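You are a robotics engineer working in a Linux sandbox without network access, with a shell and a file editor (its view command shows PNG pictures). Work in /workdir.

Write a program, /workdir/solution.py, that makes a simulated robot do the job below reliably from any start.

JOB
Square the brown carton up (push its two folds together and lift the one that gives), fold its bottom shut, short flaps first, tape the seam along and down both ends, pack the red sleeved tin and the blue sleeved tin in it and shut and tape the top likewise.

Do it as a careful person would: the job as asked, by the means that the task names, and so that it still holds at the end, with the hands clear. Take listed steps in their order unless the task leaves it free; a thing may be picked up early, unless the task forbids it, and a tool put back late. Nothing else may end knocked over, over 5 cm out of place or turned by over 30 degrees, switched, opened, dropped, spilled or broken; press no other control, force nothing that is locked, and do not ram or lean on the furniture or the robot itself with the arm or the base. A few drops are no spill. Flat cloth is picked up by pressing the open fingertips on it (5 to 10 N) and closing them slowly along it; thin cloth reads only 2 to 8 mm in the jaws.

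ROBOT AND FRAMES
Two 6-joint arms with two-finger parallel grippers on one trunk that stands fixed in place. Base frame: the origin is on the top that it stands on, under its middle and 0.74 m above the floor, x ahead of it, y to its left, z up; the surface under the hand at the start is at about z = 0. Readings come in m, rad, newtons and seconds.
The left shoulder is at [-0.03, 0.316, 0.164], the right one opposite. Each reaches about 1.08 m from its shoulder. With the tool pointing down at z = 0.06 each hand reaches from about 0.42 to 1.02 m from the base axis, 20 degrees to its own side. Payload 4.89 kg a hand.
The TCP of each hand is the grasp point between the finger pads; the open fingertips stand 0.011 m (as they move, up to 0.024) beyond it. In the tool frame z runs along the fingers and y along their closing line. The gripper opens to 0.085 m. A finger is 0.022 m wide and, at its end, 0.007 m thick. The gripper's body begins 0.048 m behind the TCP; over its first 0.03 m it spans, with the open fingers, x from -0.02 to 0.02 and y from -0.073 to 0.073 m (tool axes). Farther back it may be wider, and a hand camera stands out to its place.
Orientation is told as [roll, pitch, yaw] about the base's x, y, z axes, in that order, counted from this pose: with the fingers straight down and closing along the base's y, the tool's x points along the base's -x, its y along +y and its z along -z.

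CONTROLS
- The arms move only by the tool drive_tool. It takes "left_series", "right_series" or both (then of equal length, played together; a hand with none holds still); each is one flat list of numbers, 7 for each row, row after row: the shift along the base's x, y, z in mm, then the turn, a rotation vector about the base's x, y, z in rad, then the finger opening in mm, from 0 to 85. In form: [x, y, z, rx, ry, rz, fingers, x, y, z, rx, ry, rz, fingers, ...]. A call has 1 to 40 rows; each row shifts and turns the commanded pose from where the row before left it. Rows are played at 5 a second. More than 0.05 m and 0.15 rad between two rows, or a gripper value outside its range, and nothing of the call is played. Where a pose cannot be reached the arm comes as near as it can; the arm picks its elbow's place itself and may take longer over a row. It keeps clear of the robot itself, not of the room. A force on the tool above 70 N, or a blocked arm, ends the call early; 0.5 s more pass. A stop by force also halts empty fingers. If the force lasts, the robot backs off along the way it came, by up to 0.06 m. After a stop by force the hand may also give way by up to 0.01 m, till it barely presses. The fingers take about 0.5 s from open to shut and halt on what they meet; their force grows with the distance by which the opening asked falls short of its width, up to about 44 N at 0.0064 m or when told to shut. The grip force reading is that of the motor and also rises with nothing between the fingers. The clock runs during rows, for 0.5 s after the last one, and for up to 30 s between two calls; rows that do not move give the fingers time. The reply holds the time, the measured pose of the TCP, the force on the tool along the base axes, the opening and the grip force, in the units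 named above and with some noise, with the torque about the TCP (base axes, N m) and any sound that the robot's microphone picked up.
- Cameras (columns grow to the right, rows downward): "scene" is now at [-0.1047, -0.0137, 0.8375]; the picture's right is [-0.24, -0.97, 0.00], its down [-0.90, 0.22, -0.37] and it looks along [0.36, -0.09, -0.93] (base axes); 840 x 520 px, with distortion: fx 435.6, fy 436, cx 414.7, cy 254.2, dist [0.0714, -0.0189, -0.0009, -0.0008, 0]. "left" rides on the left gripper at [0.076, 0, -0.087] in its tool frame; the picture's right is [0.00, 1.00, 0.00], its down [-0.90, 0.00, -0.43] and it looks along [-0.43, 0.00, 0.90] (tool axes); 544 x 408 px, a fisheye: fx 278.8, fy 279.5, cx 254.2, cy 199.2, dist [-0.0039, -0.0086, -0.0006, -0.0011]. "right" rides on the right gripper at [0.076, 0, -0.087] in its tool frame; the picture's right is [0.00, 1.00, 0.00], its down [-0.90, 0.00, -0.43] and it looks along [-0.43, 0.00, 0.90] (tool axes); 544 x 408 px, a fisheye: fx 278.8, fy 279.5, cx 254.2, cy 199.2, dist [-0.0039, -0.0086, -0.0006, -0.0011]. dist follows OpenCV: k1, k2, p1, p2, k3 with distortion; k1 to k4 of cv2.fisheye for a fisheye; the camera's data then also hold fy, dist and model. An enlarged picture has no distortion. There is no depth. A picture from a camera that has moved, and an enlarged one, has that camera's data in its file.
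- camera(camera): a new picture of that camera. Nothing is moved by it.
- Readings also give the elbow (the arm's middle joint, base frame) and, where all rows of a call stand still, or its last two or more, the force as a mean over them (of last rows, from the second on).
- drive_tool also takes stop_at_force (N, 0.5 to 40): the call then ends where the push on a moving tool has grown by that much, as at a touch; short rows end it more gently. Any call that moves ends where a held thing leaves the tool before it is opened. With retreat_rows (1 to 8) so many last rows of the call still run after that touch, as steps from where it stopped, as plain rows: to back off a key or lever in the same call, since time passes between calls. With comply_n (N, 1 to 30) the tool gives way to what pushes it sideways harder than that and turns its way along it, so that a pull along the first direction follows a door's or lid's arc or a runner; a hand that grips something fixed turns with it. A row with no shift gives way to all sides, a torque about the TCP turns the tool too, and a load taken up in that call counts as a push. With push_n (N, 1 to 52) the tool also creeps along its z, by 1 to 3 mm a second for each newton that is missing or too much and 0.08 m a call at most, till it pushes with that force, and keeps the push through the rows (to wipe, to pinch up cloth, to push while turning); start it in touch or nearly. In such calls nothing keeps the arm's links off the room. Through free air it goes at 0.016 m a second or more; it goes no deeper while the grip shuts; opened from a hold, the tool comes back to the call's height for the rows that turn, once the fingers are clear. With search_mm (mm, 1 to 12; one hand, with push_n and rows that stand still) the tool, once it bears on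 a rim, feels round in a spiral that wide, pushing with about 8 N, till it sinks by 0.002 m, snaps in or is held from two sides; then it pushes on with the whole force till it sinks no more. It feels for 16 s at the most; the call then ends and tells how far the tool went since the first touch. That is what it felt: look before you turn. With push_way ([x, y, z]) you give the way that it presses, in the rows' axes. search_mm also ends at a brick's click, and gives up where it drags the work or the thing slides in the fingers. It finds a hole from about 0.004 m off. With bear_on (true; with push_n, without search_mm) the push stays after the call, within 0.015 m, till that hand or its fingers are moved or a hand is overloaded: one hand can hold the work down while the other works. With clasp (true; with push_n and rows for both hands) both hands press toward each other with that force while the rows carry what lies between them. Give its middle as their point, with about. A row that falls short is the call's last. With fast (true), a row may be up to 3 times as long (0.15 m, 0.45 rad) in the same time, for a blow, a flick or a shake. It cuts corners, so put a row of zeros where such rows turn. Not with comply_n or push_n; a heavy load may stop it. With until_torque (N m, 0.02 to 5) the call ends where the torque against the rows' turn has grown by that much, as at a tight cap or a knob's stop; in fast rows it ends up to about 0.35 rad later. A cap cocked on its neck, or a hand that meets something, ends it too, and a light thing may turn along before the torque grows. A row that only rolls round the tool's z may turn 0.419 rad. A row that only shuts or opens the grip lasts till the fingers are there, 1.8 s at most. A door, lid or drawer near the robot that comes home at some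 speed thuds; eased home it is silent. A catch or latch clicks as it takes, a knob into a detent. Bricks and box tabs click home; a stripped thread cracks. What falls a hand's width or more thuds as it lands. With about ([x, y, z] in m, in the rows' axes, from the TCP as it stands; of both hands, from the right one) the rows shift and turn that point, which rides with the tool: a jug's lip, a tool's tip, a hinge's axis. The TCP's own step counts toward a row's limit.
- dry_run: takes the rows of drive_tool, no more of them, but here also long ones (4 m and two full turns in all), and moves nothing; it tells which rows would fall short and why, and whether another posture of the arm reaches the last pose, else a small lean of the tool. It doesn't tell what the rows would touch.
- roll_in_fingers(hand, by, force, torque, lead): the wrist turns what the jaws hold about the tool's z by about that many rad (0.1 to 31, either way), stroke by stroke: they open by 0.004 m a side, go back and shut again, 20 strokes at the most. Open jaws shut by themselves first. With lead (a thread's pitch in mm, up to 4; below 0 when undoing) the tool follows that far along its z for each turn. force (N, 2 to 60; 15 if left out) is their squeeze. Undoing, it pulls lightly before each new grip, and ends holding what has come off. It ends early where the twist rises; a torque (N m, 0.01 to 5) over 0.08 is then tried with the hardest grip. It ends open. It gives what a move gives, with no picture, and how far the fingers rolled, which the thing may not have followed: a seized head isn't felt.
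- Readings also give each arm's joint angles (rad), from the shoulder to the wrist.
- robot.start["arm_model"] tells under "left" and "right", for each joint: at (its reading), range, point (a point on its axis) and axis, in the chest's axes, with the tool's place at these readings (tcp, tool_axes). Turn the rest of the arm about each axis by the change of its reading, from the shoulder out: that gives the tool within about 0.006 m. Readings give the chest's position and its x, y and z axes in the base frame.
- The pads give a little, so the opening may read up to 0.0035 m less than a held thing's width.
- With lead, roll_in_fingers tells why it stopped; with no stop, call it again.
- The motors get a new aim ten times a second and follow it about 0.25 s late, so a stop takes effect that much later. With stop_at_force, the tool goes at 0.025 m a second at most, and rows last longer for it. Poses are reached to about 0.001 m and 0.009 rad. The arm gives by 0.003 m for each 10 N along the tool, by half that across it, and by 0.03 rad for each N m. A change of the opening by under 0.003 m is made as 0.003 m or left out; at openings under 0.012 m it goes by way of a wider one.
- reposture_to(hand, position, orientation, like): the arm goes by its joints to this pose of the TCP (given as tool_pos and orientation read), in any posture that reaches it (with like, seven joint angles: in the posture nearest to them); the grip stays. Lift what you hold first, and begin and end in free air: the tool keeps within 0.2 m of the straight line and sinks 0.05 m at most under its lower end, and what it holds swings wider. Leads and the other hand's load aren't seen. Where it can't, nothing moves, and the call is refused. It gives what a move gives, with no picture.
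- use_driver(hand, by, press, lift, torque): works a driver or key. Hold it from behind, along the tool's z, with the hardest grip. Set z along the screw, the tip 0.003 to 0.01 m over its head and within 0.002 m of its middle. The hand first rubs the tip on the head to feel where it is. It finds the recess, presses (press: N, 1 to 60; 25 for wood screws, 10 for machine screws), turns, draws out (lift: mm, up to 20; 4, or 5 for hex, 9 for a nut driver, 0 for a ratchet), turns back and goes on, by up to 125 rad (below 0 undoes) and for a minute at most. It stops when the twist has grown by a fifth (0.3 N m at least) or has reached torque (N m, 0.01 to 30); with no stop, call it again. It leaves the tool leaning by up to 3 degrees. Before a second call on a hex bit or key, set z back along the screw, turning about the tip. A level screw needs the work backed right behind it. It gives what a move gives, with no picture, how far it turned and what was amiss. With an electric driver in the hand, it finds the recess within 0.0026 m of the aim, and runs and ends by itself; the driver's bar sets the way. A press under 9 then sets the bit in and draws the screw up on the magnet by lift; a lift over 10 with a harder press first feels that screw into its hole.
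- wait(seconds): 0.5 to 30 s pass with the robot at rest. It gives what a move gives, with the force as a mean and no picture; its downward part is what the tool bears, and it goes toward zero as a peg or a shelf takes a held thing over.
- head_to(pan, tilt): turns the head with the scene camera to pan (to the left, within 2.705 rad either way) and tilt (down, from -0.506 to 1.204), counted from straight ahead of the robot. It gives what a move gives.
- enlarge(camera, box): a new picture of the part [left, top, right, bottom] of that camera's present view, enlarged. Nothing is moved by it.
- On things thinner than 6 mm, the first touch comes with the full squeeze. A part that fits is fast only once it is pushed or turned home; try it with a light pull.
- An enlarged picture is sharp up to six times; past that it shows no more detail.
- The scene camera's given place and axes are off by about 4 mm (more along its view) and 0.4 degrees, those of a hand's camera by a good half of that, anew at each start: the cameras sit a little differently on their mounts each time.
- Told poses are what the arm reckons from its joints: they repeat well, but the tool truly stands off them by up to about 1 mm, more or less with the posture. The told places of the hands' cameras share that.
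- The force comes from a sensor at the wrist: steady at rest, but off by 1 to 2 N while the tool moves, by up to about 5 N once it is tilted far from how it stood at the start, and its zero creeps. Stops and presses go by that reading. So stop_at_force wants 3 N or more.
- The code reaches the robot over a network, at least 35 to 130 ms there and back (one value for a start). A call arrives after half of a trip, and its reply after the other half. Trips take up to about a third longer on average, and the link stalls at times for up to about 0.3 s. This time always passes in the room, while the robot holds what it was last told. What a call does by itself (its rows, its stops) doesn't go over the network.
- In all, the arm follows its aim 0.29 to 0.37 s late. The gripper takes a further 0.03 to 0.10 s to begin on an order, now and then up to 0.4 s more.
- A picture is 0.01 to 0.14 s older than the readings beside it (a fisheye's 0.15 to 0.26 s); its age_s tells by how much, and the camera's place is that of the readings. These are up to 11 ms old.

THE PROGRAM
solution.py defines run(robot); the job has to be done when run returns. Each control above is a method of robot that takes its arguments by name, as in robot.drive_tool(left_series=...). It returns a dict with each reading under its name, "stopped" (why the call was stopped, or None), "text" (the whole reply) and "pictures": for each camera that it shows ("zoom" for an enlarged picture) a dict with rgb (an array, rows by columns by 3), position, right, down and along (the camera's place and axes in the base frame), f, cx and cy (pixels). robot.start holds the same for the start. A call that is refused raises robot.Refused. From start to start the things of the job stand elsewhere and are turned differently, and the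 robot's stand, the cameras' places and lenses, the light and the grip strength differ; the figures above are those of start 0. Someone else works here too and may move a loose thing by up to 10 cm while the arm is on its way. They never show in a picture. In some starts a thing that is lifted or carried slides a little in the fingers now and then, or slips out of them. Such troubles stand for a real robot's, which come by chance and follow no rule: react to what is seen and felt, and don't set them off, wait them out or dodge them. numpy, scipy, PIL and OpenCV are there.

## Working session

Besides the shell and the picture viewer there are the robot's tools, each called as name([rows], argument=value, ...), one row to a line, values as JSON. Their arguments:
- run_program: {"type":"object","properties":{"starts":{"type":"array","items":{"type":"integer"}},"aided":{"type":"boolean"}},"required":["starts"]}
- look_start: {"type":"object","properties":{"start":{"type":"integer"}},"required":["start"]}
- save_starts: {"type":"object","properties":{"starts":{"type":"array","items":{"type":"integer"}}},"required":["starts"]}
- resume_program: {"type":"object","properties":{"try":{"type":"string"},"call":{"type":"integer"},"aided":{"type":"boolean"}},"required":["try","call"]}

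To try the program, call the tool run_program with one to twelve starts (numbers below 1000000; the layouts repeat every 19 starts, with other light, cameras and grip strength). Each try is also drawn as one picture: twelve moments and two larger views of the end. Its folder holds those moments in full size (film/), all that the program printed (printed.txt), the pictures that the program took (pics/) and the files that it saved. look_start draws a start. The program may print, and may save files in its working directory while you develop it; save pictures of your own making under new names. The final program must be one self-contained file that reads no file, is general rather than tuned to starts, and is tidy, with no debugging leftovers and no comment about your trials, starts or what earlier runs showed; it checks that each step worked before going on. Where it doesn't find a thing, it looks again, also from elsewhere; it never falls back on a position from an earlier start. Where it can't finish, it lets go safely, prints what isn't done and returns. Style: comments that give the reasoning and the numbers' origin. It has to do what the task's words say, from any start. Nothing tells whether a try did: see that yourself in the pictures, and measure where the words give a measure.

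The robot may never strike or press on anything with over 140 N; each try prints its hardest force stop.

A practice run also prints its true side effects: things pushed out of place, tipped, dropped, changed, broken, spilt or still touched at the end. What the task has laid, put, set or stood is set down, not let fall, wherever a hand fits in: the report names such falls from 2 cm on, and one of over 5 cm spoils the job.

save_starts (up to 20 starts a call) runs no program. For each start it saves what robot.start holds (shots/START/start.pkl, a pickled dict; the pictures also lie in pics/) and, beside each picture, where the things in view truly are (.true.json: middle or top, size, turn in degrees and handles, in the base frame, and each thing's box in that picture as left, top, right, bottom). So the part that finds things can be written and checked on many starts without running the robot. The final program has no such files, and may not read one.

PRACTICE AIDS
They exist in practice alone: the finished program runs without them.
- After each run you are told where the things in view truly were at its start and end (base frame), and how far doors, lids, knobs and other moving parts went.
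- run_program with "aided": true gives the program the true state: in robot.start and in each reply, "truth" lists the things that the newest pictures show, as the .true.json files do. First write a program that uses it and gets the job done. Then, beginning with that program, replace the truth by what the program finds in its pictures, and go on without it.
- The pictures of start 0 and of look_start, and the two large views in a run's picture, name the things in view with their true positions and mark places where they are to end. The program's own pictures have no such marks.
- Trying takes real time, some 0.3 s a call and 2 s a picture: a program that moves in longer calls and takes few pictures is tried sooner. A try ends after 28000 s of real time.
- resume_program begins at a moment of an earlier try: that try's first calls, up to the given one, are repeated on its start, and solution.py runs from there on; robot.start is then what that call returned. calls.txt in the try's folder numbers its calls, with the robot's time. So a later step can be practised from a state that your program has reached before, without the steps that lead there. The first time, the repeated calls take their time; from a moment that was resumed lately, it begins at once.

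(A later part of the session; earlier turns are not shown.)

```bash
cd /workdir; cat > /tmp/g342.py <<'E'
import sys; sys.path.insert(0,'/workdir/dev')
from see import *
st=pickle.load(open('/workdir/shots/342/start.pkl','rb')); c=S.Job(type('R',(),{'start':st,'Refused':KeyError})()).cell
cam=lambda D:S.pose(D['position'],np.column_stack([D['right'],D['down'],D['along']]))
M=S.inverse(c.left.tool)@cam(st['pictures']['left']); print(M)
g0=S.TAPING_GRIPS['left']; ims=[]
def pic(n,w):
    D=xlib.loadpic('/workdir/runs/092_start342/pics/%d_left.png'%n); tool=cam(D)@S.inverse(M)
    fingers=[[*S.apply(tool,[0,side*(w/2+out),along]),rad] for side in(1,-1) for out,along,rad in((0.004,0.01,0.014),(0.008,-0.008,0.016),(0.016,-0.03,0.022),(-0.02,-0.068,0.025))]
    return D,tool,S.Picture(D,np.array(fingers))
for a,n in ((182,189),(203,210),(224,231),(244,251),(265,272),(285,292)):
    D,tool,p=pic(a,0.05); exp=S.raised(tool,-0.08)@S.inverse(g0); pl,sc=S.find_again(p,'gun',{'gun':exp}); print(a,'expected',mm(exp),exp[2,3].round(4),'seen',mm(pl),round(sc,2))
    D,tool,p=pic(n,0.022); pads=S.pose(tool[:3,3],S.axes(tool[:3,1],tool[:3,0]))
    for reach in ((0.003,4),(0.024,16)):
        gun,sc=S.OUTLINES['gun'].refine(p,tool@S.inverse(g0),0.003,reach,pads); g=S.inverse(gun)@tool
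        print('   ',n,'%.2f'%sc,'grip shift',(g-g0)[:3,3]*1000,'apart',S.apart(g,g0),'roller off',(S.apply(g0@S.inverse(g),S.ROLLER)-S.ROLLER)*1000,'pitch %.1f'%np.degrees(S.twist(g,g0)[1]))
    if n in(189,292):
        rgb=D['rgb'].copy(); overlay(p,rgb,S.OUTLINES['gun'],gun); overlay(p,rgb,S.OUTLINES['gun'],tool@S.inverse(g0),(0,120,255)); ims.append(rgb)
sheet(ims,2,900)
print(g0)
E
OMP_NUM_THREADS=1 python /tmp/g342.py; grep -h "GUN IN HAND" runs/07[3-9]*/log.txt runs/08*/log.txt | python -c "
import sys,re,numpy as np
A=np.array([[float(x) for x in re.findall(r'-?\d+\.?\d*(?:e-?\d+)?',l)] for l in sys.stdin]); np.set_printoptions(precision=1,suppress=True,linewidth=200)
print(len(A)); print(np.percentile(A,[0,2,5,25,50,75,95,98,100],axis=0)); print(A[np.argsort(A[:,2])[:14]])"; grep -c "gun has slid" runs/0[789]*/printed.txt | grep -v ":0"; grep -n "def gun_grip" -A8 src/*.py; grep -n "def refine" -A28 src/d_see.py
```

```text
[[ 0.001 -0.902 -0.431  0.076]
 [ 1.     0.     0.001  0.   ]
 [-0.001 -0.431  0.902 -0.087]
 [ 0.     0.     0.     1.   ]]
182 expected (159 -189 129.9) 0.0013 seen (163 -187 128.8) 0.57
    189 0.48 grip shift [-7.939 -0.001 14.111] apart (np.float64(0.0161911075703398), np.float64(0.029645256547807333)) roller off [ 8.359  0.001 -8.207] pitch -1.7
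    189 0.48 grip shift [-8.263 -0.001 15.525] apart (np.float64(0.017587451044530817), np.float64(0.0408337476335418)) roller off [ 8.854  0.001 -7.375] pitch -2.3
203 expected (157 -189 129.5) 0.0 seen (161 -186 128.8) 0.59
    210 0.47 grip shift [-6.202 -0.001 15.741] apart (np.float64(0.016919104762254316), np.float64(0.03316090343335709)) roller off [ 6.715  0.001 -9.193] pitch -1.9
    210 0.47 grip shift [-6.53  -0.001 17.638] apart (np.float64(0.01880844837098389), np.float64(0.060956276698257685)) roller off [ 7.42   0.    -5.567] pitch -3.5
224 expected (155 -188 129.1) -0.0001 seen (159 -186 128.6) 0.58
    231 0.48 grip shift [-6.455 -0.001 15.022] apart (np.float64(0.01635021800871481), np.float64(0.03586940551597402)) roller off [ 6.974  0.001 -7.93 ] pitch -2.1
    231 0.48 grip shift [-6.743 -0.001 16.258] apart (np.float64(0.01760107442127452), np.float64(0.04656219453556743)) roller off [ 7.426  0.    -7.033] pitch -2.7
244 expected (154 -189 128.7) 0.0004 seen (157 -186 128.0) 0.58
    251 0.48 grip shift [-6.818  0.    14.468] apart (np.float64(0.015993738404962998), np.float64(0.0026279881515304357)) roller off [  6.772  -0.    -14.987] pitch 0.2
    251 0.48 grip shift [-7.307  0.    16.459] apart (np.float64(0.018007589593585907), np.float64(0.025468234117448453)) roller off [  7.738  -0.    -11.402] pitch -1.5
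265 expected (151 -190 128.6) 0.0008 seen (155 -187 127.9) 0.57
    272 0.48 grip shift [-6.625 -0.    15.041] apart (np.float64(0.016435416958582843), np.float64(0.03112112230235803)) roller off [ 7.091  0.001 -8.882] pitch -1.8
    272 0.48 grip shift [-6.998 -0.    15.988] apart (np.float64(0.017452089355536483), np.float64(0.03787279824427024)) roller off [ 7.575  0.001 -8.476] pitch -2.2
285 expected (150 -190 128.5) 0.0009 seen (154 -187 127.5) 0.57
    292 0.48 grip shift [-6.024 -0.001 14.02 ] apart (np.float64(0.015259131372294182), np.float64(0.027251270432777065)) roller off [ 6.415  0.001 -8.645] pitch -1.6
    292 0.48 grip shift [-6.217 -0.001 14.645] apart (np.float64(0.01591001443510319), np.float64(0.030879266050557304)) roller off [ 6.668  0.001 -8.548] pitch -1.8
[[ 0.719  0.     0.695 -0.05 ]
 [ 0.    -1.     0.    -0.018]
 [ 0.695  0.    -0.719  0.032]
 [ 0.     0.     0.     1.   ]]
157
[[ -7.3   0.  -50.1 -16.9]
 [ -2.9   0.  -28.   -3.4]
 [ -2.3   0.  -17.4  -2.4]
 [ -0.7   0.   -9.9  -0.5]
 [  1.2   0.   -4.4   1.3]
 [  2.8   0.   -0.8   2.8]
 [  6.    0.    5.8   4.8]
 [  9.2  -0.    8.    7.2]
 [ 13.3   0.   53.9  10.4]]
[[  1.8  -0.  -50.1  10.4]
 [ -1.6  -0.  -41.9   9.7]
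 [ -2.2  -0.  -35.3   9.4]
 [  5.6  -0.  -28.    6.8]
 [  4.7  -0.  -27.5   7.2]
 [  4.    0.  -25.7   6.8]
 [  0.4   0.  -22.3   5. ]
 [  2.4  -0.  -17.9   4.4]
 [  2.7   0.  -17.2   2.6]
 [  3.8   0.  -16.8   3.3]
 [  5.5   0.  -16.5   3.8]
 [  5.6   0.  -16.4   3.8]
 [ -1.5  -0.  -16.3   4.7]
 [ -2.3  -0.  -16.    4.8]]
runs/074_start115/printed.txt:1
runs/074_start118/printed.txt:1
runs/074_start138/printed.txt:1
runs/075_start119/printed.txt:2
runs/076_start171/printed.txt:1
runs/092_start342/printed.txt:6
src/e_job.py:8:def gun_grip(lean, camera, at):
src/e_job.py-9-    """The tool in the gun's frame: across the handle, leant towards the nose."""
src/e_job.py-10-    return pose([at, HANDLE_LINE, 0.032], leaning(X, lean, camera * X))
src/e_job.py-11-
src/e_job.py-12-
src/e_job.py-13-# The gun's handle lies too near the right arm's base for an upright hand, so that hand leans over the
src/e_job.py-14-# roll, the farther back the more it leans. For taping a hand comes from behind the handle; the right
src/e_job.py-15-# one's last joint has the range for that only with its camera underneath.
src/e_job.py-16-TAPING_GRIPS = {"left": gun_grip(-44, 1, -0.05), "right": gun_grip(-44, -1, -0.062)}
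121:    def refine(self, picture, frame, width, reach=(0, 0), plane=np.eye(4)):
122-        """The best pose near one, moving along a plane, and its score. First all within `reach` (metres, degrees) are tried."""
123-        size = max(norm(points[..., :2]).max() for _, (points, _) in self.groups)
124-        finest = max(0.0015, 1.6 * norm(frame[:3, 3] - picture.position) / picture.focal[0])   # some pixels wide
125-
126-        def best_of(shifts, turns, probe):
127-            steps = np.array(list(product(shifts, shifts, turns)))
128-            frames = plane @ shifted(inverse(plane) @ frame, steps)
129-            scores = self.score(picture, frames, probe) - 1e-4 * norm(steps / (np.abs(steps).max(0) + 1e-9))
130-            return frames[scores.argmax()], scores.max(), not steps[scores.argmax()].any()
131-
132-        frame = best_of(sweep(-reach[0], reach[0], width), sweep(-reach[1], reach[1], np.degrees(width / size)), width)[0]
133-        for probe in np.geomspace(width, finest / 4, 6):
134-            for _ in range(6):
135-                steps = np.array([-0.4, 0, 0.4]) * probe
136-                frame, score, stays = best_of(steps, np.degrees(steps / size), max(probe, finest))
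137-                if stays:
138-                    break
139-        return frame, score
140-
141-    def search(self, picture, points, pivots, yaws, width, is_credible=None):
142-        """The best pose, and its score, of all credible ones that have one of the thing's `pivots` at one of the points."""
143-        if not len(points):
144-            return np.eye(4), 0
145-        frames = np.array([placed(np.array(pivot), 0 * Z, turn(Z, yaw)) for pivot, yaw in product(pivots, yaws)])
146-        frames = np.repeat(frames[None], len(points), 0)
147-        frames[..., :3, 3] += points[:, None]
148-        frames = frames.reshape(-1, 4, 4)
149-        frames = frames[np.argsort(-self.score(picture, frames, width, groups=1))[:3000]]
```

View /workdir/v/a.png

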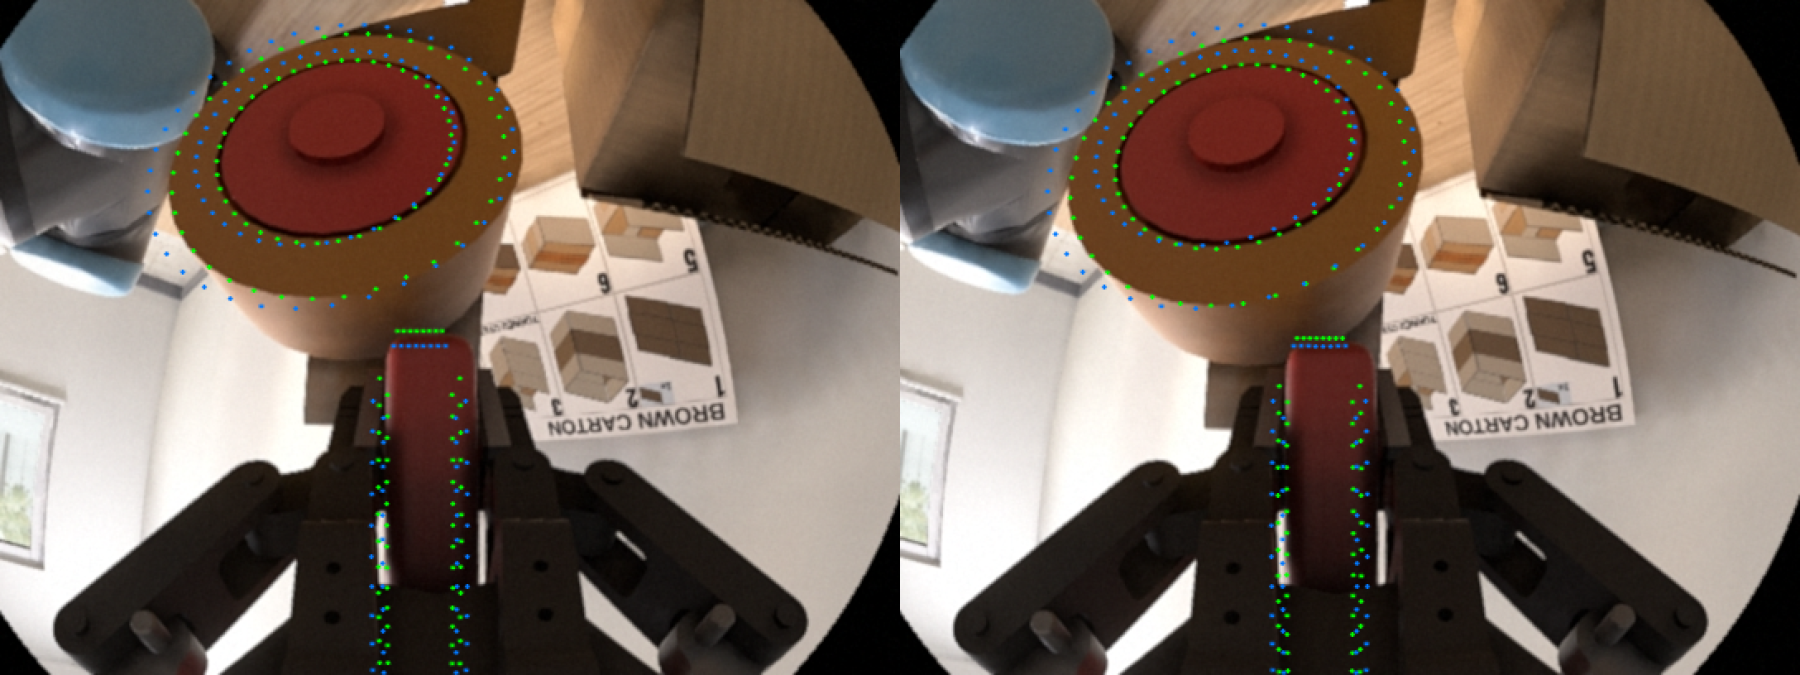

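```bash
cd /workdir; cat > /tmp/gfit.py <<'E'
import sys; sys.path.insert(0,'/workdir/dev')
from see import *
import os
from multiprocessing import Pool
g0=S.TAPING_GRIPS['left']; O=S.OUTLINES['gun']
cam=lambda D:S.pose(D['position'],np.column_stack([D['right'],D['down'],D['along']]))
st=pickle.load(open('/workdir/shots/342/start.pkl','rb')); c=S.Job(type('R',(),{'start':st,'Refused':KeyError})()).cell
M=S.inverse(c.left.tool)@cam(st['pictures']['left'])
items=[('092_start342',n,'/workdir/runs/092_start342/pics/%d_left.png'%n,None) for n in (189,210,231,251,272,292)]
for r in sorted(glob.glob('/workdir/runs/07[4-9]*')+glob.glob('/workdir/runs/08[89]*')):
    if not os.path.exists(r+'/truth.jsonl'): continue
    L=[json.loads(l) for l in open(r+'/truth.jsonl')]; F=[f for f in sorted(glob.glob(r+'/pics/*.png')) if '/000_' not in f]
    if len(F)<len(L): continue
    for l,f in zip(L,F[-len(L):]):
        if 'grip_on_gun' in l['by'] and l['cam']=='left' and 'left' in f: items.append((os.path.basename(r),l['call'],f,l))
def old(p,tool):
    pads=S.pose(tool[:3,3],S.axes(tool[:3,1],tool[:3,0]))
    near,far=(O.refine(p,tool@S.inverse(g0),0.003,reach,pads) for reach in((0.003,4),(0.024,16)))
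    return (far if far[1]>near[1]+0.04 else near)+(pads,)
def work(it):
    run,n,f,l=it; D=xlib.loadpic(f); tool=cam(D)@S.inverse(M); w=0.022
    p=S.Picture(D,np.array([[*S.apply(tool,[0,side*(w/2+out),along]),rad] for side in(1,-1) for out,along,rad in((0.004,0.01,0.014),(0.008,-0.008,0.016),(0.016,-0.03,0.022),(-0.02,-0.068,0.025))]))
    t=time.time(); gun,sc,pads=old(p,tool); t1=time.time()-t
    fits=[]
    for a in S.sweep(-0.006,0.006,0.001):
        sh=S.pose(a*tool[:3,1]); g,s=O.refine(p,sh@gun,0.003,(0.009,2),pads); fits.append((s,a,S.inverse(g)@sh@tool))
    return run,n,S.inverse(gun)@tool,sc,fits,t1,time.time()-t
if __name__=='__main__':
    with Pool(2) as P: R=P.map(work,items)
    pickle.dump(R,open('/tmp/gfit.pkl','wb'))
    d=lambda g:'(%5.1f %5.1f p%5.1f)'%((g-g0)[0,3]*1000,(g-g0)[2,3]*1000,np.degrees(S.twist(g,g0)[1]))
    A=[]
    for run,n,g,sc,fits,t1,t2 in R:
        s,a,h=max(fits,key=lambda x:x[0]); A.append([(g-g0)[0,3]*1000,(g-g0)[2,3]*1000,np.degrees(S.twist(g,g0)[1]),(h-g0)[0,3]*1000,(h-g0)[2,3]*1000,np.degrees(S.twist(h,g0)[1]),a*1000,sc*100,s*100])
        if max(S.apart(g,g0)[0],S.apart(h,g0)[0])>0.009: print(run,n,'old',d(g),'%.2f'%sc,'new',d(h),'%.2f aside %.0f'%(s,a*1000),'%.1fs %.1fs'%(t1,t2))
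    print(len(A)); print(np.percentile(A,[0,5,25,50,75,95,100],axis=0).round(1))
E
time OMP_NUM_THREADS=1 timeout 280 python /tmp/gfit.py
```

```text
092_start342 189 old ( -7.9  14.1 p -1.7) 0.48 new ( -3.7   3.3 p  2.3) 0.55 aside 4 0.7s 1.3s
092_start342 210 old ( -6.2  15.7 p -1.9) 0.47 new ( -2.1   3.8 p  2.0) 0.55 aside 4 0.6s 1.2s
092_start342 231 old ( -6.5  15.0 p -2.1) 0.48 new ( -2.5   3.6 p  2.1) 0.55 aside 4 0.6s 1.2s
092_start342 251 old ( -6.8  14.5 p  0.2) 0.48 new ( -3.4   5.6 p  2.8) 0.56 aside 3 0.6s 1.2s
092_start342 272 old ( -6.6  15.0 p -1.8) 0.48 new ( -2.4   3.8 p  2.5) 0.55 aside 4 0.7s 1.4s
092_start342 292 old ( -6.0  14.0 p -1.6) 0.48 new ( -2.1   3.9 p  2.1) 0.55 aside 4 0.8s 1.5s
074_start115 336 old (-13.8   2.8 p  2.2) 0.54 new (-13.3   2.0 p  2.6) 0.55 aside 1 0.6s 1.1s
074_start118 161 old (-10.3  14.4 p -4.9) 0.50 new ( -7.7   6.0 p -1.8) 0.55 aside 3 0.7s 1.2s
074_start119 159 old ( 14.9 -11.8 p-14.3) 0.36 new ( 11.1 -14.6 p-18.1) 0.43 aside 4 0.6s 1.2s
074_start138 156 old (-10.9   8.6 p -3.6) 0.50 new ( -9.7   5.3 p -2.3) 0.55 aside 2 0.6s 1.2s
074_start138 184 old ( 11.1   2.8 p-22.1) 0.38 new (  9.0   2.6 p-26.2) 0.46 aside 3 0.6s 1.3s
074_start138 210 old ( -8.7   8.6 p -2.8) 0.51 new ( -8.1   6.9 p -2.1) 0.55 aside 2 0.6s 1.2s
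075_start118 158 old ( -4.6  14.7 p  0.9) 0.50 new ( -0.6   4.1 p  5.1) 0.56 aside 3 0.6s 1.2s
075_start118 376 old ( -5.0  15.3 p -1.9) 0.50 new ( -2.0   6.7 p  1.4) 0.55 aside 3 0.7s 1.3s
075_start138 170 old ( -8.9   8.0 p  1.0) 0.53 new ( -7.3   4.1 p  2.4) 0.55 aside 2 0.6s 1.1s
075_start151 173 old ( 11.0 -15.3 p  4.0) 0.44 new (  9.0 -11.7 p  2.9) 0.47 aside -3 0.9s 1.6s
075_start151 199 old (  3.1  -8.9 p  6.1) 0.49 new ( -2.5   2.4 p  1.8) 0.55 aside -4 0.8s 1.6s
075_start151 437 old (  2.8 -10.3 p  6.9) 0.48 new ( -3.0   0.8 p  2.7) 0.55 aside -4 0.9s 1.7s
076_start153 138 old ( -7.5   6.8 p -0.9) 0.50 new ( -4.4  -0.8 p  2.0) 0.54 aside 3 0.8s 1.7s
076_start153 324 old ( -6.7   6.9 p -1.0) 0.51 new ( -3.6  -0.6 p  1.9) 0.55 aside 3 0.7s 1.3s
076_start165 163 old ( -4.9  10.1 p -1.7) 0.55 new ( -4.7   9.1 p -1.4) 0.56 aside 1 0.7s 1.2s
076_start171 167 old ( -8.2  14.1 p 10.5) 0.56 new ( -7.4  13.5 p 10.5) 0.57 aside 1 0.6s 1.1s
076_start176 173 old (  1.5  -9.2 p  2.1) 0.55 new (  1.1  -8.5 p  1.9) 0.55 aside 0 0.6s 1.1s
076_start196 450 old ( -8.6   5.8 p  6.6) 0.55 new ( -7.1   4.4 p  6.6) 0.57 aside 2 0.7s 1.7s
078_start203 387 old ( -4.1   9.8 p  9.4) 0.58 new ( -2.9   8.4 p  9.4) 0.58 aside 1 0.6s 1.3s
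078_start234 374 old ( -7.4   5.4 p  3.0) 0.56 new ( -7.4   5.4 p  3.0) 0.56 aside 0 0.7s 1.3s
088_start265 151 old ( -6.6  12.7 p  0.6) 0.50 new ( -3.2   4.5 p  3.7) 0.56 aside 3 0.6s 1.2s
088_start265 339 old ( -2.5   9.1 p -2.4) 0.51 new ( -0.7   3.4 p -0.1) 0.56 aside 3 0.7s 1.5s
089_start288 339 old ( -4.2   9.5 p  0.5) 0.53 new ( -3.7   8.7 p  0.7) 0.56 aside 1 0.9s 1.7s
089_start288 401 old ( -4.0   8.6 p  1.8) 0.54 new ( -3.0   6.8 p  2.4) 0.56 aside 1 0.9s 1.5s
089_start302 151 old ( -9.0   1.7 p  2.8) 0.56 new ( -9.0   1.7 p  2.8) 0.56 aside 0 0.9s 1.5s
146
[[-13.8 -15.3 -22.1 -13.3 -14.6 -26.2  -4.   36.1  42.8]
 [ -8.1  -7.2  -4.8  -7.2  -4.1  -2.3  -2.   46.   49.4]
 [ -4.1  -0.8  -0.4  -3.4  -1.4  -0.2   0.   52.9  55.2]
 [ -1.8   1.9   1.   -1.4   1.3   1.8   1.   54.8  55.6]
 [  0.2   4.7   2.7   0.    3.8   2.6   2.   55.6  56. ]
 [  2.2  14.1   6.2   1.9   6.7   6.    3.   56.3  56.8]
 [ 14.9  15.7  10.5  11.1  13.5  10.5   4.   57.6  59.3]]
real	1m41.725s
user	3m13.237s
sys	0m3.773s
```

```bash
cd /workdir; cat > /tmp/e104.py <<'E'
exec(open('/tmp/ed1.py').read())
sub('d_see.py','''        gun, score = far if far[1] > near[1] + 0.04 else near
        if score < FOUND:
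            raise Trouble("the gun does not show in the fingers")
        return inverse(gun) @ arm.tool
''','''        gun = far[0] if far[1] > near[1] + 0.04 else near[0]
        # The camera sits some millimetres aside of its told place, which would pass for a slide three times as long.
        asides = [pose(arm.tool[:3, 1] * aside) for aside in sweep(-0.007, 0.007, 0.001)]
        gun, score, aside = max(((*OUTLINES["gun"].refine(picture, aside @ gun, 0.003, (0.009, 2), pads), aside) for aside in asides), key=lambda fit: fit[1])
        if score < FOUND:
            raise Trouble("the gun does not show in the fingers")
        return inverse(gun) @ aside @ arm.tool
''')
sub('e_job.py','''        if not is_near(grip, plan.taping_grip, 0.012, 10):   # farther, and the pads are no longer full on the handle
            raise Trouble("the gun has slid in the fingers")
''','''        leeway = 1 + self.regrips / 4   # what fresh grips do not cure has to be worked with
        if not is_near(grip, plan.taping_grip, 0.012 * leeway, 10 * leeway):   # farther, and the pads are no longer full on the handle
            self.regrips += 1
            raise Trouble("the gun has slid in the fingers")
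        self.regrips = 0
''')
sub('e_job.py','''        self.shoved = False
        self.flaps_clear''','''        self.shoved = False
        self.regrips = 0       # how often in a row the gun was laid down because it had slid
        self.flaps_clear''')
E
python /tmp/e104.py; cat > /tmp/g3.py <<'E'
exec(open('/tmp/gfit.py').read().split('def old')[0])
for run,n,f,l in items[:3]+items[10:14]:
    D=xlib.loadpic(f); tool=cam(D)@S.inverse(M); arm=c.left; arm.tool=tool; arm.width=0.022
    c.wait=lambda t:None; c.right.joints=S.FOLDED_BACK.copy(); c.right.tool=c.right.shape(c.right.joints)[0]; e=S.Eyes(c); e.robot=type('R',(),{'camera':lambda s,camera:{'pictures':{camera:D}}})()
    g=e.grip_on_gun(arm,g0); print(run,n,(g-g0)[:3,3]*1000,np.degrees(S.twist(g,g0)),S.is_near(g,g0,0.012,10))
E
OMP_NUM_THREADS=1 python /tmp/g3.py; python dev/build.py final; rm -rf /tmp/src_103; cp -r src /tmp/src_103; python dev/ends.py $(cd runs; ls -d 092_*); python dev/packed.py $(cd runs; ls -d 092_*)
```

```text
092_start342 189 [-3.46 -0.    2.85] [-0.     2.431  0.   ] True
092_start342 210 [-2.317 -0.     4.577] [-0.     1.729  0.   ] True
092_start342 231 [-2.479 -0.     3.794] [-0.     2.011  0.   ] True
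074_start119 159 [ 11.15    0.002 -14.603] [  0.001 -18.051  -0.001] False
074_start119 187 [-4.75 -0.   -0.86] [ 0.    -1.101 -0.   ] True
074_start119 466 [-2.929  0.    -1.112] [-0.    -0.118 -0.   ] True
074_start121 169 [ 1.045 -0.    -3.554] [ 0.    -0.087  0.   ] True
[ WARN:0@0.150] global loadsave.cpp:275 findDecoder imread_(''): can't open/read file: check file path/integrity
Traceback (most recent call last):
  File "/workdir/dev/packed.py", line 9, in <module>
    im=cv2.imread(best)[40:330,80:440]; im=cv2.convertScaleAbs(cv2.resize(im,(250,200)),alpha=1.6)
       ~~~~~~~~~~~~~~~~^^^^^^^^^^^^^^^
TypeError: 'NoneType' object is not subscriptable
```

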